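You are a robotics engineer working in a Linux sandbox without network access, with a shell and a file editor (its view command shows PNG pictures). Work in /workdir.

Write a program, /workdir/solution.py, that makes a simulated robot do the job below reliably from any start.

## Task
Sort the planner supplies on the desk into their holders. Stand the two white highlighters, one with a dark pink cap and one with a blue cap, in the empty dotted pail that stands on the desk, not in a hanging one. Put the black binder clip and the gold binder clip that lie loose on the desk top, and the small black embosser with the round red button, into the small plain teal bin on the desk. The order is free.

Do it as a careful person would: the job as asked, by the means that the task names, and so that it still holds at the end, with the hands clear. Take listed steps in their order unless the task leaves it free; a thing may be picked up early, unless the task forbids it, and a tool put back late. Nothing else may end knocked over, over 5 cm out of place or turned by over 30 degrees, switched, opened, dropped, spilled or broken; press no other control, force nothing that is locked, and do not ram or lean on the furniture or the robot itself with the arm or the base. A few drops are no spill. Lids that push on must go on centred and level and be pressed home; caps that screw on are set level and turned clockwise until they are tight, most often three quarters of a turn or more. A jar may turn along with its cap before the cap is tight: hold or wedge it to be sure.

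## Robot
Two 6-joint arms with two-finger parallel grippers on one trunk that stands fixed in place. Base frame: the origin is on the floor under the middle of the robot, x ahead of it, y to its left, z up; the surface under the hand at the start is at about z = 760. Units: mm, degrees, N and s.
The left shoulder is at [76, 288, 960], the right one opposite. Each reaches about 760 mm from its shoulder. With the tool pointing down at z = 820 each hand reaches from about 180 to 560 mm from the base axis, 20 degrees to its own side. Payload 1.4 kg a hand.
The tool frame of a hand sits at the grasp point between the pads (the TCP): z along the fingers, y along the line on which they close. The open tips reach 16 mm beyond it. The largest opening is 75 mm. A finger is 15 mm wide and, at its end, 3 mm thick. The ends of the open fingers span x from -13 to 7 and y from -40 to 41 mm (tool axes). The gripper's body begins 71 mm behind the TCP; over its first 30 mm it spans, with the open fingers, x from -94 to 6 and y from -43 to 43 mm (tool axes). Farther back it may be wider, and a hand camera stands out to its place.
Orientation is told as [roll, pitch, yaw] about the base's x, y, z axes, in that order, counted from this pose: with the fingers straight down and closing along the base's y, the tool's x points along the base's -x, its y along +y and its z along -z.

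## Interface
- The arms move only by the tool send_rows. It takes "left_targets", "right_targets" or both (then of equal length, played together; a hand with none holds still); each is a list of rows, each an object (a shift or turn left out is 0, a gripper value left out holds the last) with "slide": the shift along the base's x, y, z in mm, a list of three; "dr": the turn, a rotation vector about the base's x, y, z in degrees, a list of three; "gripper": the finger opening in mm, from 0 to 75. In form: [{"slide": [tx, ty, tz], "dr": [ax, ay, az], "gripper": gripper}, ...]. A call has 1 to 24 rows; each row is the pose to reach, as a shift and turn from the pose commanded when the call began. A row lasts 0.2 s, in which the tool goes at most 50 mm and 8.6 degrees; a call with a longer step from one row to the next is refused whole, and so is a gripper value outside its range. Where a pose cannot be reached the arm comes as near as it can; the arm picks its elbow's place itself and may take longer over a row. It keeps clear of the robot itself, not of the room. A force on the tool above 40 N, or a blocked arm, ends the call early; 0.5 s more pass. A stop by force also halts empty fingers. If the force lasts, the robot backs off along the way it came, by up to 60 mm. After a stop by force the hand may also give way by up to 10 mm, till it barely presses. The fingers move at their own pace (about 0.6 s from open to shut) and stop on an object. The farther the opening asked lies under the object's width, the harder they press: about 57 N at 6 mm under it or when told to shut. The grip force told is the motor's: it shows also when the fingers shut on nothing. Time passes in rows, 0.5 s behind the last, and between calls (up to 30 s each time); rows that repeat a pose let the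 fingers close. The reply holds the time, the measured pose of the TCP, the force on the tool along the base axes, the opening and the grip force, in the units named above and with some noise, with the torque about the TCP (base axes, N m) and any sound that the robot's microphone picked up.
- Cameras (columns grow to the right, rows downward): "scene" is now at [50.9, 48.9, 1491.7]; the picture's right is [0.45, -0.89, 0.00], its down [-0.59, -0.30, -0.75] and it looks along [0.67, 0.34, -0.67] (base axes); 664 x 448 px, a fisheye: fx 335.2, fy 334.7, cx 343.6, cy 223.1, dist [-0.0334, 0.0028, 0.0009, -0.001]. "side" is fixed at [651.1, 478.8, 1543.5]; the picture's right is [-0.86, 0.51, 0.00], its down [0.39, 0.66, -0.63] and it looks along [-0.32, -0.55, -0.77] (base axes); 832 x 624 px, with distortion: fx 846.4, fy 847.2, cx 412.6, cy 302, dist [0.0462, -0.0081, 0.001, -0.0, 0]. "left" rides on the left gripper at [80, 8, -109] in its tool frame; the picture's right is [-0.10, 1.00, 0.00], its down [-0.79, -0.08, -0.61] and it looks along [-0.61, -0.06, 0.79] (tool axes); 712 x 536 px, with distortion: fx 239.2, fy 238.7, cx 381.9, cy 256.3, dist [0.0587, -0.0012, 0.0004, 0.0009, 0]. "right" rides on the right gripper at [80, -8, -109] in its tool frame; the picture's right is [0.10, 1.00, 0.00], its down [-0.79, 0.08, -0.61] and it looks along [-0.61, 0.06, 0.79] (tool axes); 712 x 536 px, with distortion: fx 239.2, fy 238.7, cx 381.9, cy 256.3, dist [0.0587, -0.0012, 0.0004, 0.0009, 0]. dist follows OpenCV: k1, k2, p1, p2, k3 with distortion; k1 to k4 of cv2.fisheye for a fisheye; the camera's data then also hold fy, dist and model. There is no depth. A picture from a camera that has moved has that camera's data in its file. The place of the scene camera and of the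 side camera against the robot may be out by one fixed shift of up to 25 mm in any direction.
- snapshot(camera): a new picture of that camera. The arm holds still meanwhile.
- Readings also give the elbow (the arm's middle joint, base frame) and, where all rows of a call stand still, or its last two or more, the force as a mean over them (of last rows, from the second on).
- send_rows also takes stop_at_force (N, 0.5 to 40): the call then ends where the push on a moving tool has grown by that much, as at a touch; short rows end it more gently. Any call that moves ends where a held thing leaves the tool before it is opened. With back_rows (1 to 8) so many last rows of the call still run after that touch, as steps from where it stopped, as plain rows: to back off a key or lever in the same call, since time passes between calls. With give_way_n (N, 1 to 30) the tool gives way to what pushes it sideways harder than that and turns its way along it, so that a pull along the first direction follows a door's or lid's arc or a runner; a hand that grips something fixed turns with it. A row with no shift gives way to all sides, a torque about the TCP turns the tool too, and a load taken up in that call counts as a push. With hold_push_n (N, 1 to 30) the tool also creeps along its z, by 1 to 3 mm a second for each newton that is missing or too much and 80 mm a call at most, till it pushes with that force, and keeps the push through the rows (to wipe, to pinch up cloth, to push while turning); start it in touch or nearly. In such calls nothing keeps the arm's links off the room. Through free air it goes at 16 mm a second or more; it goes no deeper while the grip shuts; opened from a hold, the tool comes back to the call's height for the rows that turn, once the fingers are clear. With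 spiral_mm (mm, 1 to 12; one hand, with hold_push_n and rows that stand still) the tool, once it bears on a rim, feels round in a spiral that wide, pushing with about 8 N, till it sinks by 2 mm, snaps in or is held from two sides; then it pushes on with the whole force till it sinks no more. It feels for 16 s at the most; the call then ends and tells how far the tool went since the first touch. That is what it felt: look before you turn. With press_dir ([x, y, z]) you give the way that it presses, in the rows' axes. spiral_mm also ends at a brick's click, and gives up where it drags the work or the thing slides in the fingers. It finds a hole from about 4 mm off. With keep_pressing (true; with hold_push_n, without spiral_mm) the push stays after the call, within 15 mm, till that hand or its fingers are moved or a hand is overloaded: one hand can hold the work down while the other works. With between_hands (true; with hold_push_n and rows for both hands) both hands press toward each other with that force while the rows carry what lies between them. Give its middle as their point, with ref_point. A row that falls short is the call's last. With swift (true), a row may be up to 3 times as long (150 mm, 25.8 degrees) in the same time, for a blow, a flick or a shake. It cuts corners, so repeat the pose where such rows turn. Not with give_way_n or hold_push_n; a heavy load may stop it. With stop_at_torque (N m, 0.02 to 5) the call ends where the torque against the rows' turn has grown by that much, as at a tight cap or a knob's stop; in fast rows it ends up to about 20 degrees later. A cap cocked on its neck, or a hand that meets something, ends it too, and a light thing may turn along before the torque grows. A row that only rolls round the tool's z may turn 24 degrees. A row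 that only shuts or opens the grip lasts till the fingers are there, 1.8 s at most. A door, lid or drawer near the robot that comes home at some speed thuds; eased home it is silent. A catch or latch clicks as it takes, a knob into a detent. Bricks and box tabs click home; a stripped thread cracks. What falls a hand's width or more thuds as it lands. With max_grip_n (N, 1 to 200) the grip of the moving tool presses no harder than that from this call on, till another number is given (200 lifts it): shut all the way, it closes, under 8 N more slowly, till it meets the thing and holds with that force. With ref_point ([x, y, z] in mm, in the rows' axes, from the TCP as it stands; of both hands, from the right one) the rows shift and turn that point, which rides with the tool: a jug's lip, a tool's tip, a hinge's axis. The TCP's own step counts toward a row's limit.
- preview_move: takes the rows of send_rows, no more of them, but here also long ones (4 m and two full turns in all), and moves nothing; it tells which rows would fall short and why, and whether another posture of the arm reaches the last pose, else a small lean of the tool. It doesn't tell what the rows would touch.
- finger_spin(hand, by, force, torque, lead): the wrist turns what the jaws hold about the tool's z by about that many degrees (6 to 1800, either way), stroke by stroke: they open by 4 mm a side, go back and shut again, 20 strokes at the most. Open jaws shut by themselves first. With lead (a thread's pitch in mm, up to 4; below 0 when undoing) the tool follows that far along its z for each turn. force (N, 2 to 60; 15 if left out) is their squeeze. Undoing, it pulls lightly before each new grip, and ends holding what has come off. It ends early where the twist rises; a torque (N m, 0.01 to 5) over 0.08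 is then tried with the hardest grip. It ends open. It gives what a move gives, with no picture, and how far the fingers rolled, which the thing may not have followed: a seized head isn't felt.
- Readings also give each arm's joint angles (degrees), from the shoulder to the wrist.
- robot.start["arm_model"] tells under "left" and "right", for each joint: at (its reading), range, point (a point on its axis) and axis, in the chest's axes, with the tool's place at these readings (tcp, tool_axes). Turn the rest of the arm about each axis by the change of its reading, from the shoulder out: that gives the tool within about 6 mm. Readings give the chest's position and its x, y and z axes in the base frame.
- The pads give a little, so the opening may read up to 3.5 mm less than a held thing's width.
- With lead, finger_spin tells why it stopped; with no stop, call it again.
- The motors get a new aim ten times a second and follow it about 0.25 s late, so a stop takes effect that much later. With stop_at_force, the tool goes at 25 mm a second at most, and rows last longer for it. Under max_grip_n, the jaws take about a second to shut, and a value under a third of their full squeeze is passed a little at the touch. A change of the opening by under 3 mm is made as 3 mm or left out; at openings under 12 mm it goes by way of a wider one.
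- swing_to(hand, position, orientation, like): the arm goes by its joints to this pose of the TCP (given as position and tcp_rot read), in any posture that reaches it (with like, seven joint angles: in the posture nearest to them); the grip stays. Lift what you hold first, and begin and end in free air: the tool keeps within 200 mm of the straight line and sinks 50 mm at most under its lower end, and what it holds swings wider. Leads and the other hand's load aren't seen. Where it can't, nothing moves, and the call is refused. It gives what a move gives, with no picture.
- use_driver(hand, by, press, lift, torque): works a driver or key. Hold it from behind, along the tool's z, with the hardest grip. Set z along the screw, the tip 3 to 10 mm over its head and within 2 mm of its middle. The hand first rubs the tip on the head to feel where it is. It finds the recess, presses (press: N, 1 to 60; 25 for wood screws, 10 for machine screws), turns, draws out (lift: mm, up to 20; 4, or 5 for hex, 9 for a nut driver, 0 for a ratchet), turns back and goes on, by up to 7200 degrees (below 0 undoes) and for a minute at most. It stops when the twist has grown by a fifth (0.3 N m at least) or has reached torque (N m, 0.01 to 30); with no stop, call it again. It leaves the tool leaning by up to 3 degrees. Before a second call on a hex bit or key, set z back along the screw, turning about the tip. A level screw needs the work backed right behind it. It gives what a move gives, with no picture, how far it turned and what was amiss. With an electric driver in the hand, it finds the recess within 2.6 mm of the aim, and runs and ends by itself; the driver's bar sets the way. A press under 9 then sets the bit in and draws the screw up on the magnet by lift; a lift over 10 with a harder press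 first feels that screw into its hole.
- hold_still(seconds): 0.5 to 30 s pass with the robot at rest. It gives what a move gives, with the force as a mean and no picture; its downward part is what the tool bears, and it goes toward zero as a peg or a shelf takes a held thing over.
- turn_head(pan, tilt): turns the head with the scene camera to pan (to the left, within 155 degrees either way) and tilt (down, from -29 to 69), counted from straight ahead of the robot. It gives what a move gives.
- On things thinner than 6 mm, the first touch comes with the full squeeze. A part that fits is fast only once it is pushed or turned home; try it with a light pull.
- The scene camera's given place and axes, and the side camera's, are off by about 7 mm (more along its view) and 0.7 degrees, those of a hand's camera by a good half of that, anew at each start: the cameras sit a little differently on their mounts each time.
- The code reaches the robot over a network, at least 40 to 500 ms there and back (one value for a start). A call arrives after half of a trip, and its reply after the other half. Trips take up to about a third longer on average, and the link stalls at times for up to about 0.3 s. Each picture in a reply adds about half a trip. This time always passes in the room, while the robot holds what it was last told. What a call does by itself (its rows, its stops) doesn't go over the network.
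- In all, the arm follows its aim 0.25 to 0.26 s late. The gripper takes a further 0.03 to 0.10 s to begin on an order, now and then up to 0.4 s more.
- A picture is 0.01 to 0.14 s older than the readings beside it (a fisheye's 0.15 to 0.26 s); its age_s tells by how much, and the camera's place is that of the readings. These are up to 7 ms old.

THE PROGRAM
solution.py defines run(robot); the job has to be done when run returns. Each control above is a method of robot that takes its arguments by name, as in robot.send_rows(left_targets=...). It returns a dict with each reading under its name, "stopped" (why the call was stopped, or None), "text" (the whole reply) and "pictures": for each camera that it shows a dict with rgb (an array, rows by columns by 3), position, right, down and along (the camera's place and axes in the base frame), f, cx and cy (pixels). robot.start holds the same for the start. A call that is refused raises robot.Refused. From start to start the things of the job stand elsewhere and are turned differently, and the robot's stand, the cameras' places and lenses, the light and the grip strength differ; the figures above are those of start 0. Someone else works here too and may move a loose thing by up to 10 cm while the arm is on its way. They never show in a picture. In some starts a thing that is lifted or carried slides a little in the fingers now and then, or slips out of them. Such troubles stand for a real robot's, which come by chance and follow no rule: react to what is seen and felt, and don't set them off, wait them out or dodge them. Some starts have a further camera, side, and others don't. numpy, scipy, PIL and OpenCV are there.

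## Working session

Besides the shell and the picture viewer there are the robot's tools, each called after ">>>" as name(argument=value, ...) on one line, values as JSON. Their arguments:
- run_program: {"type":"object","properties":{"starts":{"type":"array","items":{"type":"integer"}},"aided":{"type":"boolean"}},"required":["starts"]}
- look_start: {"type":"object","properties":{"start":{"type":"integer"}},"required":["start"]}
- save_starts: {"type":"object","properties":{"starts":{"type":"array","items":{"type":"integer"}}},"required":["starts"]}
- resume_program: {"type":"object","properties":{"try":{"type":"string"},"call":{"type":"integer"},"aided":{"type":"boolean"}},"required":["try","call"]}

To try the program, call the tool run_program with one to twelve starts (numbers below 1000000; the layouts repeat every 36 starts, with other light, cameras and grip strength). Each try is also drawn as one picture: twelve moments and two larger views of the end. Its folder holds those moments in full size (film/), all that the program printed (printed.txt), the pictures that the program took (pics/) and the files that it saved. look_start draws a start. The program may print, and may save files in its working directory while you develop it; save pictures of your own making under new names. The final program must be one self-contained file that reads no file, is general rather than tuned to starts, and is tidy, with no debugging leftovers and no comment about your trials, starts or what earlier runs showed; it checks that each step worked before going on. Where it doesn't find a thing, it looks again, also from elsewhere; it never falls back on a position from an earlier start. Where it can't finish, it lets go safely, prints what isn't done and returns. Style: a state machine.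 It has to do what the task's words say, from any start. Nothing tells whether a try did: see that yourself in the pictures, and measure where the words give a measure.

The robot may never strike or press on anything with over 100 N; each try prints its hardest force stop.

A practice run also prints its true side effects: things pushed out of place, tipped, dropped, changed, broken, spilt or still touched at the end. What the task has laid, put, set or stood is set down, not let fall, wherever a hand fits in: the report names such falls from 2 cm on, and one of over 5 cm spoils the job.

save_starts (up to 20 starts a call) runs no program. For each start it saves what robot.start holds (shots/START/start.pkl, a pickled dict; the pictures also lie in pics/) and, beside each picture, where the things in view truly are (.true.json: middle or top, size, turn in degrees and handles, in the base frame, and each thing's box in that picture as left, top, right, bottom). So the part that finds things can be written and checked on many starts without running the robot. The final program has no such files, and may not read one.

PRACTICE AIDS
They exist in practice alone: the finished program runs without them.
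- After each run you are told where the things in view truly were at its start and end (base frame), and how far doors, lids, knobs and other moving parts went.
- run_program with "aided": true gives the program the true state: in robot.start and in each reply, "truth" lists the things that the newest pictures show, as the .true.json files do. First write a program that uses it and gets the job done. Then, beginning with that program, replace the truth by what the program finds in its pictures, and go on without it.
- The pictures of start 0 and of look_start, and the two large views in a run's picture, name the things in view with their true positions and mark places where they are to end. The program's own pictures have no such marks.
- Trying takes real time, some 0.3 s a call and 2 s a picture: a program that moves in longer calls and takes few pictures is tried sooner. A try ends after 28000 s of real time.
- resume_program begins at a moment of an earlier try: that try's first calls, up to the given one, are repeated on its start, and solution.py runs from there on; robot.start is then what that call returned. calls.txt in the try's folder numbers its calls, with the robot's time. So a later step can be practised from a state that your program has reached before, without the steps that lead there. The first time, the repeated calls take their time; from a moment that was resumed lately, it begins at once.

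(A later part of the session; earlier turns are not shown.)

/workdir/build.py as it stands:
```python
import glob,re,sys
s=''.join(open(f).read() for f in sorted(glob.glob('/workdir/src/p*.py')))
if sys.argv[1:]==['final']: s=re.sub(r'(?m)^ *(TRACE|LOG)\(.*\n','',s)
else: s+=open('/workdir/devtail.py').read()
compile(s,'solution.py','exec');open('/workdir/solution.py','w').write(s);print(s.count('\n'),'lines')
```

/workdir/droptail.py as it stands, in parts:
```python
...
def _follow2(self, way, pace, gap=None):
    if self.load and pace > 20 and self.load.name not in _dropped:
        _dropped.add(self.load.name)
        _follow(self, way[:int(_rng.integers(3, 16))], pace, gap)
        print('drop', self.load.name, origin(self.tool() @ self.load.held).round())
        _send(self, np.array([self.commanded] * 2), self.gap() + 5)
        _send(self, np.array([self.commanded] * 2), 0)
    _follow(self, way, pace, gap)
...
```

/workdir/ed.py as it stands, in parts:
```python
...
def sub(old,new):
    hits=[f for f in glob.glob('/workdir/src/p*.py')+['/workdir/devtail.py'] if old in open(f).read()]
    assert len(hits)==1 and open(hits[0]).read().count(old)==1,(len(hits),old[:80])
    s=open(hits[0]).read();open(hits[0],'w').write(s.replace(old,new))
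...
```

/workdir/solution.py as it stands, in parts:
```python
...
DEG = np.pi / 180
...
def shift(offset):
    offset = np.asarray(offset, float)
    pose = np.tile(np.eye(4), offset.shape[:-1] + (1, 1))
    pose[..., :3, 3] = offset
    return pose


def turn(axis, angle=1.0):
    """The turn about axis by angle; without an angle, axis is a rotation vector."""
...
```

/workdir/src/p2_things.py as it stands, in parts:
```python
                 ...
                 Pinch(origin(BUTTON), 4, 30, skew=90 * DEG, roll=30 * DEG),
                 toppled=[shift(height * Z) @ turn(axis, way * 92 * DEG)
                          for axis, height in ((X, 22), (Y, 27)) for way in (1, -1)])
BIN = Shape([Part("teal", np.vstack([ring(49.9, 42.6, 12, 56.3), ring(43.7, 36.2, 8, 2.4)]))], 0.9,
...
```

```bash
cd /workdir && cat src/p4_world.py
```

```text
# ---------------------------------------------------------------------------- what is known

# How far a search may nudge a pose, as twists.
ON_DESK = np.array([4, 4, 0.1, 0.1 * DEG, 0.1 * DEG, 15 * DEG])
NEARBY = np.array([2, 2, 2, 0.5 * DEG, 0.5 * DEG, 4 * DEG])
IN_FINGERS = np.array([5, 1, 5, 1.5 * DEG, 6 * DEG, 1.5 * DEG])
IN_HOLDER = np.array([1.5, 1.5, 0.5, 1.5 * DEG, 1.5 * DEG, 8 * DEG])

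# Scores that rule a thing out or confirm it where it is expected, or make it out anywhere.
MISSING, CONFIRMED, RECOGNISED = 0.3, 0.45, 0.7
BALL = 1.15 * globe(8)
FAR = 70.0


class World:
    """The places of the desk and the things, and the robot's errors, in one Kalman filter."""

    def __init__(self, models):
        self.bin, self.pail = Thing("bin", BIN), Thing("pail", PAIL)
        self.embosser = Thing("embosser", EMBOSSER, self.bin)
        self.pens = [Thing(f"{colour} highlighter", highlighter(colour), self.pail)
                     for colour in ("blue", "pink")]
        self.clips = [Thing("gold clip", binder_clip("gold"), self.bin),
                      Thing("black clip", binder_clip("dark"), self.bin)]
        self.bystanders = [Thing("plant", PLANT), Thing("tape", TAPE)]
        self.things = [self.bin, self.pail, *self.pens, self.embosser, *self.bystanders,
                       *self.clips]
        self.models = models
        members = models + self.things
        ends = np.cumsum([len(member.spread) for member in members])
        self.slots = {member: slice(end - len(member.spread), end)
                      for member, end in zip(members, ends)}
        self.covariance = np.diag(np.concatenate([member.spread for member in members]) ** 2)
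        self.desk = None
        self.desk_colours = {}

    def on_desk(self, *left_out):
        return [thing for thing in self.things
                if thing.place is Place.DESK and thing not in left_out]

    def contents(self, holder):
        return [thing for thing in self.things
                if thing.place is Place.HOLDER and thing.holder is holder]

    def fixtures(self):
        return ([(self.desk, solid) for solid in FURNITURE.values() if self.desk is not None]
                + [(np.eye(4), solid) for solid in ROBOT_STAND])

    def obstacles(self, *left_out):
        """Each solid that the arms have to avoid, with its pose."""
        things = self.on_desk() + self.contents(self.pail) + self.contents(self.bin)
        return self.fixtures() + solids_of([thing for thing in things if thing not in left_out])

    def loosen(self, member, spread):
        slot = self.slots[member]
        self.covariance[slot, slot] += np.diag(spread**2)

    def put(self, thing, pose):
        """Takes a thing to lie on the desk at about this pose, forgetting where it was."""
        for inside in self.contents(thing):
            inside.pose = shift(origin(pose) - origin(thing.pose)) @ inside.pose
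        turns = heading_of(inverse(thing.pose) @ pose) / (2 * np.pi) * thing.shape.turns
        still_valid = 1 if length(origin(pose) - origin(thing.pose)) < 15 else 0.05
        thing.turn_votes = still_valid * np.roll(thing.turn_votes, -round(turns))
        thing.place, thing.pose = Place.DESK, pose
        self.covariance[self.slots[thing]] = self.covariance[:, self.slots[thing]] = 0
        self.loosen(thing, thing.spread)

    def appearances(self, view, thing, steps):
        """Where a thing (None: the tool) seems to be, were the estimates off by these steps."""
        model = view.picture.model
        carrier, mount = model.frames(view.picture.told, model.errors + steps[:, self.slots[model]])
        poses = carrier if thing is None else nudged(thing.pose, steps[:, self.slots[thing]])
        return view.camera @ inverse(carrier @ mount) @ poses

    def absorb(self, view, thing, sighting):
        """Corrects all estimates by a sighting, unless it contradicts them."""
        size = len(self.covariance)
        step, probes = np.zeros(size), 1e-5 * np.eye(size + 1, size, -1)
        noise = (25 if thing in self.bystanders else 1) * np.eye(6)
        for _ in range(2):
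            twists = twist_between(sighting.pose, self.appearances(view, thing, step + probes))
            slopes = sighting.slopes @ (twists[1:] - twists[0]).T / 1e-5
            news = sighting.misses - sighting.slopes @ twists[0] + slopes @ step
            trust = inverse(slopes @ self.covariance @ slopes.T + noise)
            gain = self.covariance @ slopes.T @ trust
            step = gain @ news
        TRACE("chi", thing, news @ trust @ news)
        if news @ trust @ news > 35:
            return False
        kept = np.eye(size) - gain @ slopes
        self.covariance = kept @ self.covariance @ kept.T + gain @ noise @ gain.T
        for model in self.models:
            model.errors = model.errors + step[self.slots[model]]
        for other in self.on_desk():
            other.pose = nudged(other.pose, step[self.slots[other]])
        return True

    def expected(self, view, thing, shape):
        """The best match of a thing among the poses that the estimates leave open."""
        steps = DICE.multivariate_normal(np.zeros(len(self.covariance)), self.covariance, 400,
                                         check_valid="ignore", method="eigh")
        steps *= np.linspace(0, 2, len(steps))[:, None]
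        return view.find(shape, self.appearances(view, thing, steps), NEARBY)

    def anywhere(self, view, thing):
        """The best match of a thing on the free part of the worktop."""
        taken = self.fixtures() + [(other.pose, other.shape.solids[0]._replace(wall=0))
                                   for other in self.on_desk(thing, *self.pens, *self.clips)]

        def possible(poses):
            clear = clearances(balls(origin(poses) + 10 * Z, 0)[:, None], taken).min(0) > 12
            if thing in self.clips:
                clear &= view.stands_out(thing.shape.parts[0], poses)
            return poses[clear & view.looks_down_on(origin(poses))]

        spots = xyz(DICE.uniform(*WORKTOP.x, 80000), DICE.uniform(*WORKTOP.y, 80000), 0)
        spots = carry(self.desk, spots[edge_margin(spots) > -5])
        poses = shift(spots) @ turn(Z, DICE.uniform(0, 2 * np.pi, len(spots)))
        rests = [np.eye(4), *(() if thing.held is None else thing.shape.toppled)]
        candidates = [possible(view.likely(thing.shape, poses @ rest)) for rest in rests]
        sighting = max((view.find(thing.shape, each, ON_DESK) for each in candidates),
                       key=lambda each: each.score)
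        return sighting if sighting.score > 0 and len(possible(sighting.pose[None])) else NOTHING

    def locate(self, view, thing):
        """Looks for a thing where it was, then all over; whether it is seen, None if unclear."""
        view.camera = view.picture.camera()
        view = view.without([hull for other in self.on_desk(thing) for hull in other.hulls()])
        near, far, plain_sight = NOTHING, NOTHING, True
        middle = thing.hulls()[0].mean(0, keepdims=True)
        if thing.place is Place.DESK:
            shares = view.shares_shown(thing.shape, thing.pose)
            if shares.mean() < 0.3:
                return None
            plain_sight = shares[0] > 0.5 and view.looks_down_on(origin(thing.pose))
            self.loosen(thing, thing.drift)
            near = self.expected(view, thing, thing.shape)
        if plain_sight and near.score < RECOGNISED:
            far = self.anywhere(view, thing)
        elif plain_sight and thing in self.clips:
            turned = thing.pose @ turn(Z, np.linspace(-90, 90, 30) * DEG)
            far = view.find(thing.shape, turned, ON_DESK / 2)
        TRACE("score", thing, near, far)
        rival = CONFIRMED if thing.place is Place.HOLDER else near.score
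        if (far.score > max(RECOGNISED, 0.5 * rival + 0.6, rival + 0.1)
                and view.shares_shown(thing.shape, far.pose).min() > 0.5):
            self.put(thing, far.pose)
            return self.absorb(view, thing, far)
        if near.score < CONFIRMED:
            lit = sample(view.picture.colours["dark"], view.project(middle))[0] < 0.5
            return False if plain_sight and lit and near.score < MISSING else None
        if self.absorb(view, thing, near):
            return True
        if near.score < RECOGNISED:
            return None
        self.put(thing, thing.pose)
        return self.absorb(view, thing, near)

    def find_desk(self, view):
        """Fits the desk's front edge to where its bright top borders on the dark floor."""
        points = np.linspace(DESK_EDGE[:-1], DESK_EDGE[1:], 30)

        def pose(values):
            return shift(xyz(values[..., 0], values[..., 1], DESK_Z)) @ turn(Z, values[..., 2])

        def cost(values):
            total = 0
            for width in (4, 12, 30):
                sides = np.array([carry(pose(values), (points + way * INWARD).reshape(-1, 3))
                                  for way in (width, -width)])
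                inner, outer = sample(view.picture.shade, view.project(sides))
                steps = ramp(inner - outer, 0.1, 0.6) * ramp(inner, -0.9, -0.5)
                total = total + ((0.3 - steps) * view.shows(sides).all(0)).mean(1)
            return total

        if self.desk is None:
            guesses, leeway = xyz(300, 0, np.linspace(-1, 1, 21)), [200, 350, 0.12]
        else:
            guesses, leeway = [xyz(*origin(self.desk)[:2], heading_of(self.desk))], [40, 40, 0.1]
        fits = [cheapest(cost, np.c_[each - leeway, each + leeway], 3000, 14) for each in guesses]
        values, least = min(fits, key=lambda fit: fit[1])
        LOG("desk", values[:2], round(values[2] / DEG, 1), round(least, 2))
        if least < -0.6:
            self.desk = pose(values)

    def find_wires(self, view, thing):
        """Turns a thing so that its wires lie where the pictures so far show thin lines."""
        angles = np.linspace(0, 2 * np.pi, thing.shape.turns, endpoint=False)
        poses = thing.pose @ turn(Z, angles)
        wires = carry(poses[:, None], thing.shape.wires)
        thing.turn_votes += view.wire_scores(wires).mean(1)
        TRACE("handle", thing, view.wire_scores(wires).mean(1))
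        best = (thing.turn_votes + 0.002 * np.cos(angles)).argmax()
        thing.pose, thing.turn_votes = poses[best], np.roll(thing.turn_votes, -best)

    def find_fingertips(self, picture, gap):
        """Learns how the camera sits on the hand from where it shows the fingertips."""
        roots = carry(picture.frames()[0], grid([-20, 7], [-70, 70], [-13, -50]))
        view = View(picture, picture.camera()).without([roots])
        sighting = self.expected(view, None, fingertips(gap))
        TRACE("score", None, sighting, NOTHING)
        if sighting.score > CONFIRMED:
            self.absorb(view, None, sighting)

    def find_in_holder(self, view, thing):
        """Looks for a thing through the opening of its holder."""
        view = view.without([hull for mate in self.contents(thing.holder) for hull in mate.hulls()])
        hull, shape, count = thing.holder.hulls()[0], thing.shape, 10000
        opening = view.mask - view.without([hull[hull[:, 2] > hull[:, 2].mean()]]).mask
        view = View(view.picture, view.camera, view.without([hull]).mask | opening)
        spin = turn(Z, DICE.uniform(0, 2 * np.pi, count))
        if thing in self.pens:
            shape = shape._replace(parts=[shape.parts[0], shape.parts[1]._replace(colour="pale")])
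            foot = DICE.uniform([-27, -27, HOLDER_FLOOR], [27, 27, HOLDER_FLOOR], (count, 3))
            poses = (spin @ shift(foot) @ tipped(unit(PAIL_REST - foot)) @ shift(67.5 * Z)
                     @ turn(Y, DICE.choice([-90, 90], count) * DEG) @ shift(-6.5 * Z))
        else:
            spots = DICE.uniform([-36, -28, HOLDER_FLOOR], [36, 28, 12], (count, 3))
            poses = shift(spots) @ spin @ turn(DICE.normal(0, 10 * DEG, (count, 3)))
        sighting = view.find(shape, view.likely(shape, thing.holder.pose @ poses), IN_HOLDER)
        TRACE("inside", thing, sighting)
        if sighting.score > (CONFIRMED if thing.place is Place.RELEASED else RECOGNISED):
            thing.place, thing.pose = Place.HOLDER, sighting.pose

    def open_view(self, picture, robot_balls):
        """A view of the picture with the robot masked out and the colours set by the desk's."""
        hulls = [row[:3] + (row[3] + 0.8) * BALL for row in robot_balls]
        hulls += [grid([0, ROBOT_PLATE.x[1]], [y, y + 82], ROBOT_PLATE.z[1])
                  for y in np.arange(*ROBOT_PLATE.y, 82)]
        view = View(picture, picture.camera()).without(hulls)
        if self.desk is None:
            spots = grid(np.linspace(350, 550, 20), np.linspace(-250, 200, 20), DESK_Z)
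        else:
            spots = carry(self.desk, grid(np.linspace(20, 370, 25), np.linspace(-360, 160, 30), 0))
        bare = view.without([hull for thing in self.on_desk() for hull in thing.hulls()])
        spots = spots[bare.shows(spots)]
        if len(spots) > 12:
            columns, rows = view.project(spots).astype(int).T
            self.desk_colours[picture.model] = np.median(picture.rgb[rows, columns], 0) + 1
        picture.balance(self.desk_colours.get(picture.model, picture.rgb.mean((0, 1)) + 1))
        self.loosen(picture.model, picture.model.drift)
        return view

    def observe(self, view):
        """Updates the things; maps each to whether it is seen on the desk, None if unclear."""
        seen = dict.fromkeys(self.things)
        for thing in self.things:
            if thing.missing() and thing.held is not None and seen[thing.holder]:
                self.find_in_holder(view, thing)
            if thing.missing() or thing.place is Place.DESK:
                seen[thing] = self.locate(view, thing)
        view.camera = view.picture.camera()
        for thing in self.things:
            if seen[thing] and thing.shape.turns > 1:
                self.find_wires(view, thing)
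        return seen


def find_in_fingers(view, thing):
    """Updates how a thing sits in the hand whose camera gave this view, if it has clearly slid."""
    view = View(view.picture, view.picture.frames()[1], view.mask)

    def slid(amounts):
        return nudged(np.eye(4), amounts * IN_FINGERS) @ thing.held

    def cost(amounts):
        return 0.12 * length(amounts) - view.score(thing.shape, slid(amounts))

    seeds = np.linspace(0, 2, 500)[:, None] * DICE.normal(size=(500, 6))
    amounts, least = cheapest(cost, [(-5, 5)] * 6, 0, 5, [seeds])
    TRACE("held", thing, Sighting(slid(amounts), -least, 0, 0), -cost(seeds[:1])[0])
    if -least > RECOGNISED:
        thing.held = slid(amounts)


def solids_of(things):
    return [(thing.pose, solid) for thing in things for solid in thing.shape.solids]


def clearances(rows, obstacles):
    """For each (pose, solid), how near the nearest of these balls comes to it, FAR at most."""
    flat = np.ascontiguousarray(rows.reshape(-1, 4).T, np.float32)
    lows, highs = flat[:3] - flat[3], flat[:3] + flat[3]
    result = np.full((len(obstacles), flat.shape[1] // rows.shape[-2]), FAR)
    for nearest, (pose, solid) in zip(result, obstacles):
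        box = carry(pose, grid(*solid[:3])).astype(np.float32)[..., None]
        close = np.flatnonzero(((highs > box.min(0) - FAR) & (lows < box.max(0) + FAR)).all(0))
        local = (flat[:3, close].T - origin(pose)) @ pose[:3, :3]
        np.minimum.at(nearest, close // rows.shape[-2], solid.distance(local) - flat[3, close])
    return result.reshape((len(obstacles),) + rows.shape[:-2])
```

```bash
cd /workdir && cat src/p5_plan.py
```

```text
# ---------------------------------------------------------------------------- planning

# A straight stroke of the tool from hover to end, with the widest finger gap that it needs.
Stroke = namedtuple("Stroke", "hover end gap")

# A plan is a choice of values for a Pickup or a SetDown, with the stroke and cost they give.
Plan = namedtuple("Plan", "cost stroke choices values")
Errand = namedtuple("Errand", "cost pickup set_down")
BY_COST = itemgetter(0)
COMFORTABLE, TOLERABLE = 5.0, 20.0
SIDES = (0, np.pi)
LET_GO = 9.0  # how far the fingers open from a thing
ASIDE = 38.0  # how far the pail may be moved to make room

# Joint motions that bend a way: swing the arm, and tilt the upper arm, forearm or hand alone.
DETOURS = np.array([[1, 0, 0, 0, 0, 0], [0, 1, -1, 0, 0, 0], [0, 0, 1, -1, 0, 0],
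                    [0, 0, 0, 1, 0, 0]])


def crowding(room, wanted):
    """The cost of clearances: small while they are below wanted, steep once they near a touch."""
    return ramp(room, wanted, 0) ** 2 + excess(3, room)


def desk_room(rows):
    """The clearance of balls over the desk; small ones count as clear even when they touch it."""
    return (rows[..., 2] - 1.25 * rows[..., 3]).min(-1) - DESK_Z + 10


def strain(model, joints):
    """The cost of joints near or beyond the ends of their ranges."""
    return crowding(3 - model.overreach(joints), 15)


def reach(model, tools):
    joints, short = model.joints_for(tools)
    return joints, strain(model, joints) + short


def pinch_width(shape, held):
    return np.ptp(carry(held, shape.parts[0].corners)[..., 1], axis=-1)


def pinch_stagger(shape, held):
    """How far the spots where the two fingers touch a thing are from lying opposite each other."""
    corners = carry(held, shape.parts[0].corners)
    weights = softmax(2 * corners[..., 1:2], -2) - softmax(-2 * corners[..., 1:2], -2)
    return length((weights * corners).sum(-2)[..., ::2])


def swept(model, stroke, stations, *load):
    """The balls of arm, hand and load at stations along a stroke, and the cost of reaching it."""
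    joints, cost = reach(model, np.array([stroke.hover, stroke.end]))
    hover, end = model.body(joints, hand_balls(stroke.gap), *load)
    return hover + np.multiply.outer(stations, end - hover), cost.max(0)


def resting_lift(rows, things):
    """How far balls have to be raised to lie on top of these things instead of in them."""
    under = np.vstack([np.zeros(4)] + [carry_balls(each.pose, each.shape.balls) for each in things])
    offsets = under[:, :3] - rows[..., None, :3]
    overlap = excess((under[:, 3] + rows[..., None, 3]) ** 2, length(offsets[..., :2]) ** 2)
    return ((offsets[..., 2] + np.sqrt(overlap)) * (overlap > 0)).max((-2, -1))


class Choices:
    """A family of strokes, given by ranges of values that rate() turns into strokes and costs."""

    ranges = ()

    def rate(self, values):
        raise NotImplementedError

    def plan(self, values):
        strokes, costs = self.rate(values[None])
        return Plan(costs[0], Stroke(*(item[0] for item in strokes)), self, values)

    def best(self, seed=None, leeway=1.0):
        """The best plan whose values differ from the seed by this share of the ranges at most."""
        low, high = np.array(self.ranges).T
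        seed = (low + high) / 2 if seed is None else seed
        ranges = np.clip(seed + np.outer([-leeway, leeway], high - low), low, high).T
        draws, rounds = (1500, 30) if leeway > 0.5 else (100, 4)
        return self.plan(cheapest(lambda v: self.rate(v)[1], ranges, draws, rounds, [seed])[0])


class Pickup(Choices):
    """The ways for one arm to grip a thing, facing it from one side."""

    def __init__(self, world, model, thing, side):
        self.world, self.model, self.thing, self.side = world, model, thing, side
        pinch = thing.shape.pinch
        self.ranges = [(-pinch.skew, pinch.skew), (-25 * DEG, 65 * DEG), (-pinch.roll, pinch.roll),
                       (-pinch.slide, pinch.slide), (pinch.beyond, 10), (-40 * DEG, 70 * DEG),
                       (9, 28)]

    def rate(self, values):
        skew, pitch, roll, slide, beyond, slant, slack = values.T
        shape, pose, pinch = self.thing.shape, self.thing.pose, self.thing.shape.pinch
        upright = turn(Z, heading_of(pose) + pinch.facing + self.side + skew) @ turn(X, roll)
        end = (shift(carry(pose, pinch.point + xyz(slide, 0, 0))) @ upright @ turn(Y, -pitch)
               @ DOWN @ shift(xyz(0, 0, -beyond)))
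        gap = np.minimum(pinch_width(shape, inverse(end) @ pose) + slack, 75)
        rise = excess(DESK_Z + 0.5, bottom(carry_balls(end, hand_balls(gap)[:, :-len(PALM)])))
        end = shift(xyz(0, 0, rise)) @ end
        stroke = Stroke(shift(75 * (upright @ turn(Y, -slant))[:, :3, 2]) @ end, end, gap)
        rows, cost = swept(self.model, stroke, [0, 0.4, 0.75, 1])
        room = clearances(rows, self.world.obstacles(self.thing))
        cost += crowding(room.min(1), 18).sum(0) + crowding(room[:, 0].min(0), 35)
        cost += crowding(desk_room(rows[-1]), 10) + (rise / 4) ** 2
        cost += (pinch_stagger(shape, inverse(end) @ pose) / 13) ** 2 + 0.5 * np.sin(skew) ** 2
        cost += ramp(slack, 28, 10) ** 2 + (beyond - pinch.beyond) / 15
        cost += 0.3 * pitch**2 + 2 * roll**2 + 0.2 * slant**2 + excess(slant, pitch + 10 * DEG)
        return stroke, cost


class SetDown(Choices):
    """The ways for one arm to set a thing down in a holder or, with none, on the desk."""

    def __init__(self, world, model, thing, holder):
        self.world, self.model, self.thing, self.holder = world, model, thing, holder
        if holder is None:
            lean, area, drop, sidestep, self.rise = 0.5, [(60, 260), (-380, 120)], (1, 1), 0, 60
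        elif holder is world.pail:
            lean, area, drop, sidestep, self.rise = 22 * DEG, [(-32, 32)] * 2, (5, 10), 45, 135
        else:
            lean = (28 if thing in world.clips else 7) * DEG
            area, drop, sidestep, self.rise = [(-32, 32), (-24, 24)], (4, 40), 30, 90
        self.ranges = [(-np.pi, np.pi), (-lean, lean), (-lean, lean), *area, drop,
                       (-sidestep, sidestep), (-sidestep, sidestep)]

    def floor(self):
        return self.holder.pose @ shift(HOLDER_FLOOR * Z) if self.holder else self.world.desk

    def levelled(self, held):
        """The attitude of the tool, nearest to straight down, with the load the right way up."""
        up = held[..., :3, 2]
        if self.holder is self.world.pail:
            up = held[..., :3, 0] * np.where(inverse(held)[..., :1, 3] < 0, -1, 1)
        elif self.holder and self.thing in self.world.clips:
            up = -Z
        return inverse(tipped(up @ DOWN[:3, :3])) @ DOWN

    def rate(self, values, held=None):
        held = self.thing.held if held is None else held
        heading, roll, pitch, x, y, drop, ahead, aside = values.T
        spot = carry(self.floor(), xyz(x, y, 0))
        facing = turn(Z, bearing(spot - self.model.foot) + heading)
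        attitude = facing @ turn(X, roll) @ turn(Y, -pitch) @ self.levelled(held)
        load = carry_balls(held, self.thing.shape.balls)
        hanging = carry_balls(attitude, load)
        grounded = shift(spot - xyz(*hanging[..., :2].mean(1).T, bottom(hanging))) @ attitude
        mates = self.world.contents(self.holder)
        pens = [mate for mate in mates if mate in self.world.pens]
        lift = resting_lift(carry_balls(grounded, load), [] if pens else mates)
        end = shift(xyz(0, 0, lift + drop)) @ grounded
        hover = shift(origin(facing @ shift(xyz(ahead, aside, self.rise - 0.7 * lift)))) @ end
        stroke = Stroke(hover, end, pinch_width(self.thing.shape, held) + LET_GO + 0 * drop)
        stations = np.array([0, 0.2, 0.35, 0.5, 0.64, 0.78, 0.9, 1])
        rows, cost = swept(self.model, stroke, stations, load)
        yielding = [mate for mate in mates if mate is not self.world.embosser]
        room = clearances(rows, self.world.obstacles(self.thing, *yielding))
        room -= 8 * ramp(stations, 1.1, 0.5)[:, None]
        cost += crowding(room.min(1), 12 if self.holder else 55).sum(0)
        cost += 0.5 * crowding(room[:, 0].min(0), 25) + crowding(desk_room(rows[-1]), 10)
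        cost += 0.3 * crowding(clearances(rows, solids_of(pens)).min(1), 6).sum(0).clip(0, 5)
        cost += 0.03 * heading**2 + (0.6 if self.holder else 20) * (roll**2 + pitch**2)
        cost += (drop / 25) ** 2 + excess(drop, 15) / 6 + lift / 10 + excess(lift, 36)
        return stroke, cost + self.dislike(spot, mates)

    def dislike(self, spots, mates):
        """Keeps a stop on the desk in easy reach, and clips and embosser at opposite ends."""
        if self.holder is None:
            return (length(spots[:, :2] - [360, 0.3 * self.model.foot[1]]) / 150) ** 2
        if self.holder is self.world.pail:
            return 0
        to_bin, clips = inverse(self.floor()), self.world.clips
        along, across, _ = carry(to_bin, spots).T
        end = sum((to_bin @ mate.pose)[0, 3] * (1 if {mate, self.thing} == set(clips) else -5)
                  for mate in mates)
        off_end = excess(24, along * np.sign(end) if mates else abs(along))
        return (off_end + excess(15, abs(across)) if self.thing in clips else off_end - 10) / 16


def plan_errand(pickup, set_down):
    """The least cost of a grip and a set-down that go together, and the values for each."""
    count = len(pickup.ranges)

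    def cost(values):
        stroke, total = pickup.rate(values[:, :count])
        return total + set_down.rate(values[:, count:], inverse(stroke.end) @ pickup.thing.pose)[1]

    values, least = cheapest(cost, pickup.ranges + set_down.ranges, 600, 22)
    return least, values[:count], values[count:]


def plan_pickup(world, models, thing):
    plans = [Pickup(world, model, thing, side).best() for model in models for side in SIDES]
    return min(plans, key=BY_COST)


def plan_room(world, models, thing):
    """The least cost of gripping a thing with the empty pail set a little aside, and that shift."""
    pail, home, options = world.pail, world.pail.pose, [(np.inf, None)]
    for offset in turn(Z, np.arange(8) * np.pi / 4)[:, :3, 0] * ASIDE:
        pail.pose = shift(offset) @ home
        room = clearances(carry_balls(pail.pose, PAIL.balls), world.obstacles(pail)).min()
        if room > 8 and edge_margin(origin(inverse(world.desk) @ pail.pose)) > 60:
            options.append((plan_pickup(world, models, thing).cost, offset))
    pail.pose = home
    return min(options, key=BY_COST)


def plan_view(world, model, riders, spot, stance):
    """Joints from which the hand camera sees a spot, as near to the stance as is safe.

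    A stance is the hand's turn and tilt and the camera's distance from the spot."""
    obstacles, sight_line = world.obstacles(), np.linspace(0.25, 1, 14)[:, None]

    def pose(values):
        turned, tilted, far, ahead = values.T
        attitude = turn(Z, bearing(spot - model.foot) + turned) @ turn(Y, -tilted) @ DOWN
        in_tool = origin(model.mount) + xyz(far * np.sin(ahead), 0, far * np.cos(ahead))
        return shift(spot) @ attitude @ shift(-in_tool)

    def cost(values):
        joints, total = reach(model, pose(values))
        rows = model.body(joints, *riders)
        room = np.minimum(clearances(rows, obstacles).min(0), desk_room(rows))
        rays = spot + sight_line * (origin(pose(values) @ model.mount) - spot)[:, None]
        blocked = clearances(np.pad(rays, [(0, 0), (0, 0), (0, 1)]), obstacles).min(0)
        off = (values - [*stance, -0.1]) / [1.5, 1, 200, 0.5]
        return total + 2 * crowding(room - 35, 35) + ramp(blocked, 20, 0) + (off**2).sum(1)

    ranges = [(-2, 2), (-20 * DEG, 80 * DEG), (190, 480), (-0.3, 0.05)]
    return model.joints_for(pose(cheapest(cost, ranges, 300, 6)[0][None])[0])[0]


def plan_way(world, model, riders, start, goal):
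    """Joints along a smooth way from start to goal, and by how many mm it cuts into anything."""
    along = np.linspace(0, 1, 33)[:, None]
    along = along - 0.1 * np.sin(2 * np.pi * along)
    bulges = np.hstack([15 * along * (1 - along) ** 5, 16 * (along * (1 - along)) ** 2,
                        15 * along**5 * (1 - along)])
    obstacles = world.obstacles()

    def way(values):
        return start + along * (goal - start) + bulges @ values.reshape(-1, 3, 4) @ DETOURS

    def room(rows):
        least = np.minimum(clearances(rows, obstacles).min(0), desk_room(rows) - 10)
        unavoidable = np.minimum(least[:, :1] + 200 * along.T, least[:, -1:] + 200 * (1 - along.T))
        return least + excess(20, unavoidable)

    def cost(values):
        joints = way(values)
        rows = model.body(joints, *riders)
        each = crowding(room(rows) - 8, 42) + 0.3 * strain(model, joints)
        if len(riders) > 1:
            load = carry(inverse(world.desk), rows[..., -len(riders[1]):, :3].mean(-2))
            each += 0.5 * ramp(edge_margin(load), 70, -70) + (excess(load[..., 2], 100) / 400) ** 2
        return each.mean(1) + 0.4 * each[:, 2:-2].max(1) + 0.3 * (values**2).sum(1)

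    seeds = np.linspace(0, 1, 100)[:, None] * DICE.uniform(-0.4, 0.4, (100, 12))
    joints = way(cheapest(cost, [(-0.7, 0.7)] * 12, 0, 8, [seeds], enough=0.04)[0])
    return joints[0], excess(0, room(model.body(joints, *riders)).min())
```

```bash
cd /workdir && cat src/p6_job.py
```

```text
# ---------------------------------------------------------------------------- moving

class Setback(Exception):
    """A step did not go as planned."""


class Arm:
    """One arm: its readings, what it holds, and moves in terms of the tool's true pose."""

    def __init__(self, robot, name, side):
        self.robot, self.name, self.reading = robot, name, robot.start
        self.commanded = self.read_pose()
        camera = told_pose(robot.start["pictures"][name])
        self.model = ArmModel(side, inverse(self.commanded) @ camera)
        self.load = None

    def read_pose(self):
        roll, pitch, yaw = np.radians(self.reading[f"{self.name}_tcp_rot"])
        place = shift(self.reading[f"{self.name}_position"])
        return place @ turn(Z, yaw) @ turn(Y, pitch) @ turn(X, roll) @ DOWN

    def joints(self):
        return self.model.solve(self.read_pose())[0]

    def lead(self):
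        """How far the command is ahead of the soft joints."""
        return self.model.solve(self.commanded)[0] - self.joints()

    def tool(self):
        return self.model.true_chain(self.joints(), self.model.errors)[-1]

    def gap(self):
        return self.reading[f"{self.name}_finger_gap"]

    def riders(self, gap=None):
        """Balls that fill the hand, when it opens to gap, and its load, in the tool frame."""
        load = [carry_balls(self.load.held, self.load.shape.balls)] if self.load else []
        return [hand_balls(max(self.gap(), gap or 0)), *load]

    def send(self, poses, gap=None, **options):
        rows = [{"slide": step[:3].tolist(), "dr": np.degrees(step[3:]).tolist()}
                for step in twist_between(self.commanded, poses)]
        if gap is not None:
            rows[0]["gripper"] = float(min(gap, 75))
        try:
            self.reading = self.robot.send_rows(**{f"{self.name}_targets": rows}, **options)
        except self.robot.Refused as refusal:
            raise Setback(f"a move was refused: {refusal}") from refusal
        self.commanded = poses[-1]
        TRACE("sent", None, self, len(rows))
        if self.reading["stopped"] or "out of reach" in self.reading["text"]:
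            self.commanded = self.read_pose()
            raise Setback(self.reading["stopped"] or f"the {self.name} arm fell short")
        if self.load and self.gap() < 5:
            lost, self.load = self.load, None
            lost.place, lost.pose = Place.UNKNOWN, self.tool() @ lost.held
            raise Setback(f"the {lost.name} has slipped out of the fingers")

    def follow(self, way, pace, gap=None):
        """Goes along a list of joints at up to pace mm a row, easing in and out of each call."""
        tools = self.model.chain(way)[-1]
        rows = np.r_[0, np.cumsum(apart(tools[:-1], tools[1:], pace, 7.5 * DEG) + 1e-6)]
        calls = int(np.ceil(rows[-1] / 22))
        speeds = np.r_[0.3, 0.7, np.ones(int(excess(np.ceil(rows[-1] / calls), 2))), 0.7, 0.3]
        for call in range(calls):
            stations = (call + speeds.cumsum() / speeds.sum()) * rows[-1] / calls
            joints = np.array([np.interp(stations, rows, column) for column in way.T]).T
            self.send(self.model.chain(joints)[-1], gap)

    def glide(self, target, pace=12):
        """Moves the tool straight to a pose, with the command kept as far ahead as it is."""
        twists = np.linspace(0, 1, 12)[:, None] * twist_between(self.tool(), target)
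        self.follow(self.model.joints_for(nudged(self.tool(), twists))[0] + self.lead(), pace)
        TRACE("glide", None, self, target)

    def pressing(self):
        """Whether the tool stays farther above its command than friction alone would keep it."""
        return origin(self.read_pose() - self.commanded)[2] > 11

    def settle(self, target, tolerance):
        for _ in range(3):
            if apart(self.tool(), target, tolerance, 3 * DEG) > 1 and not self.pressing():
                self.glide(target)

    def set_fingers(self, gap, **options):
        self.send(np.array([self.commanded] * 2), gap, **options)


# ---------------------------------------------------------------------------- the job

State = enum.Enum("State", "ORIENT CALIBRATE SURVEY CHOOSE SEARCH MAKE_ROOM APPROACH GRIP LIFT "
                           "SIGHT CARRY LOWER RELEASE VERIFY RECOVER FINISH DONE")

HEAD_TILT = 58
CALIBRATION_STANCES = [(0, 10 * DEG, 380), (-70 * DEG, 15 * DEG, 300), (0, 60 * DEG, 330),
                       (70 * DEG, 15 * DEG, 300)]
LOOKING_STANCES = [(0, 0, 270), (70 * DEG, 20 * DEG, 270), (-70 * DEG, 20 * DEG, 270)]
MOST_TRIES, MOST_SETBACKS, MOST_STEPS = 7, 20, 300


class Job:
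    """The state machine: each state is a method that does one step and names the next state."""

    def __init__(self, robot):
        self.robot, self.head = robot, HeadModel()
        self.arms = [Arm(robot, "left", 1), Arm(robot, "right", -1)]
        self.world = World([self.head] + [arm.model for arm in self.arms])
        self.supplies = [*self.world.clips, self.world.embosser, *self.world.pens]
        self.tries, self.searches, self.setbacks = Counter(), Counter(), 0
        self.views_to_take = [(arm, stance) for arm in self.arms for stance in CALIBRATION_STANCES]
        self.arm, self.thing = self.arms[0], None
        self.plan = self.next_plan = self.way_out = self.aside = None
        self.pail_moved = False

    def run(self):
        state, steps = State.ORIENT, 0
        while state is not State.DONE:
            LOG("\n==", state.name, self.thing and self.thing.name, self.arm.name)
            try:
                state = getattr(self, state.name.lower())()
            except Setback as setback:
                print(f"{state.name.lower()}: {setback}")
                self.setbacks += 1
                state = State.RECOVER
            steps += 1
            if state is not State.DONE and (self.setbacks > MOST_SETBACKS or steps > MOST_STEPS):
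                state = State.FINISH

    # ------------------------------------------------------------------------ means

    def view_from(self, arm=None):
        """Takes a picture with an arm's camera or the head's, and notes what it shows in hand."""
        name, model = (arm.name, arm.model) if arm else ("scene", self.head)
        picture = Picture(self.robot.snapshot(camera=name)["pictures"][name], model)
        bodies = [each.model.body(each.joints(), hand_balls(each.gap())) for each in self.arms]
        view = self.world.open_view(picture, np.vstack(bodies))
        TRACE("view", None, self, view)
        if arm and arm.load and self.way_out is None:
            find_in_fingers(view, arm.load)
        elif arm and not arm.load and arm.gap() > 25:
            self.world.find_fingertips(picture, arm.gap())
        if self.arm.load:
            self.arm.load.pose = self.arm.tool() @ self.arm.load.held
            view = view.without(self.arm.load.hulls())
        return view

    def look(self, arm=None):
        return self.world.observe(self.view_from(arm))

    def travel(self, arm, goal, gap=None):
        """Takes an arm through free air to these joints, once the other arm is out of the way."""
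        if goal is not arm.model.parked:
            self.park(*(other for other in self.arms if other is not arm))
        for _ in range(3):
            way, cut = plan_way(self.world, arm.model, arm.riders(gap), arm.joints(), goal)
            if cut == 0:
                lead = np.outer(np.linspace(1, 0, len(way)), arm.lead())
                return arm.follow(way + lead, 28 if arm.load else 42, gap)
        raise Setback(f"no free way for the {arm.name} arm")

    def park(self, *arms):
        for arm in arms:
            if abs(arm.joints() - arm.model.parked).max() > 6 * DEG:
                self.travel(arm, arm.model.parked)

    def face(self, arm, spot, stance):
        """Points an arm's camera at a spot and looks; tells which things it shows on the desk."""
        gap = None if arm.load else 75
        self.travel(arm, plan_view(self.world, arm.model, arm.riders(gap), spot, stance), gap)
        return self.look(arm)

    def nearest_arm(self, spot):
        return min(self.arms, key=lambda arm: length(spot - arm.model.foot))

    def go_to_hover(self, gap=None):
        self.travel(self.arm, self.arm.model.joints_for(self.plan.stroke.hover)[0], gap)

    def aim(self, watched, leeway=0.0):
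        """Looks at the watched thing and updates the plan; tells whether the plan still fits."""
        seen = self.look(self.arm).get(watched, True)
        if not seen:
            from_head = self.look()[watched]
            if not from_head and False in (seen, from_head):
                raise Setback(f"the {watched.name} is not where it was")
        old, choices = self.plan, self.plan.choices
        self.plan = choices.plan(old.values)
        if apart(self.plan.stroke.end, old.stroke.end, 20 if leeway else 12, 20 * DEG) > 1:
            return False
        if leeway:
            self.plan = choices.best(old.values, leeway)
        LOG(" cost", round(old.cost, 2), round(self.plan.cost, 2), self.plan.values)
        return self.plan.cost < max(old.cost + 4, 2 * COMFORTABLE)

    def station(self, share):
        hover, end, _ = self.plan.stroke
        return nudged(hover, share * twist_between(hover, end))

    def close_in(self, watched):
        """Goes down the stroke in stages, aiming anew at each; backs out if the plan is void."""
        arm = self.arm
        if self.aim(watched, leeway=0.06):
            arm.settle(self.station(0), 8)
            self.way_out = self.station(0)
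            arm.glide(self.station(0.2))
            arm.glide(self.station(0.55))
            if not arm.pressing() and self.aim(watched):
                arm.settle(self.station(0.55), 5)
                arm.glide(self.station(0.88))
                arm.settle(self.station(1), 1.6)
                if self.aim(watched):
                    arm.settle(self.station(1), 3)
                    if length(origin(arm.tool() - self.station(1))) < (28 if arm.load else 8):
                        return True
        self.back_out()
        return False

    def back_out(self):
        if self.way_out is not None:
            self.arm.glide(self.way_out, 16)
            self.way_out = None

    def stop_on_desk(self):
        """A plan to lay the load down on a free part of the desk."""
        return SetDown(self.world, self.arm.model, self.arm.load, None).best()

    def best_errand(self, thing, holder, surcharge):
        """The best way to take a thing to a holder or, with none, to another place on the desk."""
        errands = []
        for arm in self.arms:
            set_down = SetDown(self.world, arm.model, thing, holder)
            for side in SIDES:
                pickup = Pickup(self.world, arm.model, thing, side)
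                cost, first, second = plan_errand(pickup, set_down)
                LOG(f" {thing.name[:3]}{'' if holder else '*'}", round(float(cost), 1))
                errands.append(Errand(cost + surcharge, pickup.plan(first),
                                      Plan(cost, None, set_down, second)))
        return min(errands, key=BY_COST)

    def take_on(self, pickup):
        self.plan, self.thing = pickup, pickup.choices.thing
        self.arm = next(arm for arm in self.arms if arm.model is pickup.choices.model)
        self.tries[self.thing] += 1

    def pail_in_way_of(self, pickup):
        """Whether a pickup calls for setting the pail aside; if so, that is taken on."""
        world, models = self.world, [arm.model for arm in self.arms]
        if pickup.cost < 2 * COMFORTABLE or self.pail_moved or world.contents(world.pail):
            return False
        eased, self.aside = plan_room(world, models, pickup.choices.thing)
        by_handle = plan_pickup(world, models, world.pail)
        LOG(" room", round(float(eased), 1), self.aside, round(float(by_handle.cost), 1))
        if eased + by_handle.cost + 4 + self.tries[world.pail] > pickup.cost:
            return False
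        self.take_on(by_handle)
        return True

    # ------------------------------------------------------------------------ states

    def orient(self):
        """Parks the arms, finds the desk and turns the head to it."""
        self.park(*self.arms)
        for pan in (0, -35, 35):
            self.robot.turn_head(pan=pan, tilt=HEAD_TILT)
            view = self.view_from()
            self.world.find_desk(view)
            if self.world.desk is not None:
                facing = np.degrees(bearing(origin(self.world.desk @ shift([200, -120, 0]))))
                if abs(facing - pan) > 15:
                    self.robot.turn_head(pan=float(facing), tilt=HEAD_TILT)
                    view = self.view_from()
                self.world.observe(view)
                return State.CALIBRATE
        print("The desk was not found.")
        return State.FINISH

    def calibrate(self):
        """Looks at the things from several postures of each arm, which shows the arms' errors."""
        if not self.views_to_take:
            return State.SURVEY
        arm, stance = self.views_to_take.pop(0)
        spot = origin(self.world.desk @ shift([170, -130 + 0.25 * arm.model.foot[1], 0]))
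        self.face(arm, spot, stance)
        return State.CALIBRATE

    def survey(self):
        """Looks over the whole desk with the arms out of the way, also for things put away."""
        self.park(*self.arms)
        view = self.view_from()
        for thing, seen in self.world.observe(view).items():
            if thing.place is Place.HOLDER:
                self.world.locate(view, thing)
            elif seen is False and thing in self.world.on_desk(*self.world.bystanders):
                thing.place = Place.UNKNOWN
        self.world.find_desk(view)
        return State.CHOOSE

    def choose(self):
        """Picks the next thing and plans its errand, if need be with a stop on the desk."""
        due = [thing for thing in self.supplies
               if thing.place is not Place.HOLDER and self.tries[thing] < MOST_TRIES]
        for thing in [self.world.bin, self.world.pail, *due]:
            if thing.missing() and self.searches[thing] < 2:
                self.thing = thing
                return State.SEARCH
        errands = []
        clips_due = any(thing in self.world.clips for thing in due)
        for thing in due:
            if thing.place is thing.holder.place is Place.DESK:
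                out_of_turn = 10 if thing is self.world.embosser and clips_due else 0
                errands.append(self.best_errand(thing, thing.holder, out_of_turn))
                if errands[-1].cost > COMFORTABLE:
                    errands.append(self.best_errand(thing, None, out_of_turn + 2.5))
                if errands[-1].cost < (TOLERABLE if self.pail_moved else COMFORTABLE):
                    break
                if self.pail_in_way_of(min(errands[-2:], key=BY_COST).pickup):
                    return State.MAKE_ROOM
        errands = [errand for errand in errands if errand.cost < TOLERABLE]
        if not errands:
            return State.FINISH
        _, pickup, self.next_plan = min(errands, key=BY_COST)
        self.take_on(pickup)
        return State.APPROACH

    def search(self):
        """Looks for a missing thing from close by, first where it was last and in its holder."""
        thing = self.thing
        spots = carry(self.world.desk, grid([90, 300], [-380, -130, 120], 0))
        if self.tries[thing]:
            spots = [xyz(*origin(thing.pose)[:2], DESK_Z), origin(thing.holder.pose), *spots]
        self.searches[thing] += 1
        for spot in spots:
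            self.face(self.nearest_arm(spot), spot, LOOKING_STANCES[self.searches[thing] - 1])
            if not thing.missing():
                self.searches[thing] = 0
                break
        return State.CHOOSE

    def make_room(self):
        """Lifts the pail by its handle and sets it down a little aside."""
        arm, pail = self.arm, self.world.pail
        self.go_to_hover(self.plan.stroke.gap)
        if self.close_in(pail):
            self.pail_moved, start = True, arm.tool()
            arm.set_fingers(0, max_grip_n=PAIL.pinch.force)
            for offset in (14 * Z, 14 * Z + self.aside, self.aside):
                arm.settle(shift(offset) @ start, 2)
            arm.set_fingers(self.plan.stroke.gap)
            self.world.put(pail, shift(self.aside) @ pail.pose)
            self.way_out = shift(self.aside) @ self.way_out
            self.back_out()
        return State.SURVEY

    def approach(self):
        self.go_to_hover(self.plan.stroke.gap)
        return State.GRIP if self.close_in(self.thing) else State.CHOOSE

    def grip(self):
        arm, thing = self.arm, self.thing
        arm.set_fingers(0, max_grip_n=thing.shape.pinch.force)
        held = inverse(arm.tool()) @ thing.pose
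        if not 0.55 < arm.gap() / pinch_width(thing.shape, held) < 1.4:
            thing.place = Place.UNKNOWN
            raise Setback(f"the fingers missed the {thing.name}")
        thing.held = shift(-carry(held, thing.shape.pinch.point[None])[0, 1] * Y) @ held
        arm.load, thing.place = thing, Place.HAND
        return State.LIFT

    def lift(self):
        self.back_out()
        self.look(self.arm)
        return State.SIGHT if self.next_plan.choices.holder is self.world.pail else State.CARRY

    def sight(self):
        """Makes sure of the holder's place before the hand comes too near to see it."""
        holder = self.thing.holder
        spot = origin(holder.pose) + 40 * Z
        if not any(self.face(self.arm, spot, stance)[holder] for stance in LOOKING_STANCES):
            holder.place = Place.UNKNOWN
        return State.CARRY

    def carry(self):
        """Plans the set-down for the way the thing really sits in the fingers, and goes there."""
        self.plan = self.next_plan = self.next_plan.choices.best(self.next_plan.values)
        if self.tries[self.thing] > MOST_TRIES or self.thing.holder.place is Place.UNKNOWN:
            self.plan = self.stop_on_desk()
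        elif self.plan.cost > COMFORTABLE:
            stop = self.stop_on_desk()
            if stop.cost + COMFORTABLE + self.tries[self.thing] < self.plan.cost:
                self.plan = stop
        LOG(" cost", round(self.plan.cost, 2), self.plan.values)
        self.go_to_hover()
        return State.LOWER

    def lower(self):
        if self.close_in(self.plan.choices.holder):
            return State.RELEASE
        self.tries[self.thing] += 0.5
        return State.CARRY

    def release(self):
        arm, thing = self.arm, self.thing
        pose, holder, width = arm.tool() @ thing.held, self.plan.choices.holder, arm.gap()
        arm.set_fingers(width + LET_GO)
        if arm.gap() < width + LET_GO / 2:
            arm.set_fingers(0)
            raise Setback("the fingers have no room to open")
        self.world.put(thing, shift(xyz(*origin(pose)[:2], DESK_Z)) @ turn(Z, heading_of(pose)))
        if holder:
            thing.place = Place.RELEASED
        arm.load = None
        self.back_out()
        return State.VERIFY if holder else State.SURVEY

    def verify(self):
        """Looks into the holder until the thing shows there, or on the desk beside it."""
        spot = origin(self.thing.holder.pose) + 40 * Z
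        for arm, stance in zip([self.arm, self.nearest_arm(spot)], LOOKING_STANCES):
            if self.thing.missing():
                self.face(arm, spot, stance)
        return State.SURVEY

    def recover(self):
        """Gets the hand clear after a setback, and goes on with or without its load."""
        arm = self.arm
        if arm.load:
            arm.set_fingers(0)
        elif self.way_out is not None:
            arm.set_fingers(self.plan.stroke.gap)
        try:
            self.back_out()
        finally:
            self.way_out = None
        if arm.load:
            self.tries[arm.load] += 1
            return State.SIGHT
        return State.ORIENT if self.world.desk is None else State.CALIBRATE

    def finish(self):
        """Leaves the hands empty and clear, and tells what is not done."""
        try:
            if self.arm.load:
                self.back_out()
                self.plan = self.stop_on_desk()
                self.go_to_hover()
                self.way_out = self.plan.stroke.hover
                self.arm.settle(self.plan.stroke.end, 3)
                self.release()
            self.back_out()
            self.park(*self.arms)
        except Setback as setback:
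            print(f"The hands could not be cleared: {setback}")
        for thing in self.supplies:
            if thing.place is Place.HOLDER and thing.holder.place is Place.DESK:
                print(f"Done: the {thing.name} is in the {thing.holder.name}.")
            elif thing.place in (Place.HOLDER, Place.RELEASED):
                print(f"Not seen: the {thing.name} was put in the {thing.holder.name}.")
            else:
                print(f"Not done: the {thing.name} is not in the {thing.holder.name}.")
        return State.DONE


def run(robot):
    Job(robot).run()
```

```bash
cd /workdir && cat ed.py t10.py && python3 - <<'E'
from ed import *
sub('''toppled=[shift(height * Z) @ turn(axis, way * 92 * DEG)
                          for axis, height in ((X, 22), (Y, 27)) for way in (1, -1)])''','''toppled=shift(22 * Z) @ turn(X, [92 * DEG, -92 * DEG]))''')
E
sed -e 's/if self.load and pace > 20 and/if self.load and self.load.name == "embosser" and pace > 20 and/' droptail.py > droptail2.py
python3 build.py && cat droptail2.py >> solution.py; tail -15 solution.py
```

```text
import glob
def sub(old,new):
    hits=[f for f in glob.glob('/workdir/src/p*.py')+['/workdir/devtail.py'] if old in open(f).read()]
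    assert len(hits)==1 and open(hits[0]).read().count(old)==1,(len(hits),old[:80])
    s=open(hits[0]).read();open(hits[0],'w').write(s.replace(old,new))
def between(a,b,new):
    """replace from the start of a up to (not including) b"""
    hits=[f for f in glob.glob('/workdir/src/p*.py') if a in open(f).read()]
    assert len(hits)==1 and open(hits[0]).read().count(a)==1,(len(hits),a)
    s=open(hits[0]).read();i=s.index(a);j=s.index(b,i+len(a));open(hits[0],'w').write(s[:i]+new+s[j:])
from rv import *
m=load()
for r,a,b in(('34',136,200),('35',111,175),('30',120,150)):
    R=Run('013_start'+r,m);out=r
    for n in sorted(R.by):
        if a<=n<=b and R.by[n]['before']['things'][4][0]!='HAND':
            M,W,v=R.view(n,'after');t=W.embosser;t.held=np.eye(4);v=v.without([h for o in W.on_desk(t) for h in o.hulls()]);s=W.anywhere(v,t)
            e=[u for u in R.truth(n) if u['name']=='flower embosser']
            if s.score and e: out+=f"\n {n} {s.score:.2f} tilt {np.degrees(np.arccos(s.pose[2,2])):.0f}/{e[0]['tilt']} x{s.pose[2,0]:.0f} err {m.length(m.carry(s.pose,np.array([[0,0,10.]]))[0]-e[0]['centre']):.0f} yaw {(m.bearing(s.pose[:3,0])/m.DEG-e[0]['yaw']+180)%360-180:.0f}"
    print(out.replace('\n',' |'))
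1692 lines
        st = dict(robot.start); st['pictures'] = {c: {x: y for x, y in p.items() if x != 'rgb'} for c, p in st['pictures'].items()}
        _pk.dump((st, _CALLS, _SNAP), open('dev.pkl', 'wb'))

# ---- practice hook: lets each thing go once on its way
_send, _dropped, _rng = Arm.send, set(), np.random.default_rng()
_follow = Arm.follow
def _follow2(self, way, pace, gap=None):
    if self.load and self.load.name == "embosser" and pace > 20 and self.load.name not in _dropped:
        _dropped.add(self.load.name)
        _follow(self, way[:int(_rng.integers(3, 16))], pace, gap)
        print('drop', self.load.name, origin(self.tool() @ self.load.held).round())
        _send(self, np.array([self.commanded] * 2), self.gap() + 5)
        _send(self, np.array([self.commanded] * 2), 0)
    _follow(self, way, pace, gap)
Arm.follow = _follow2
```

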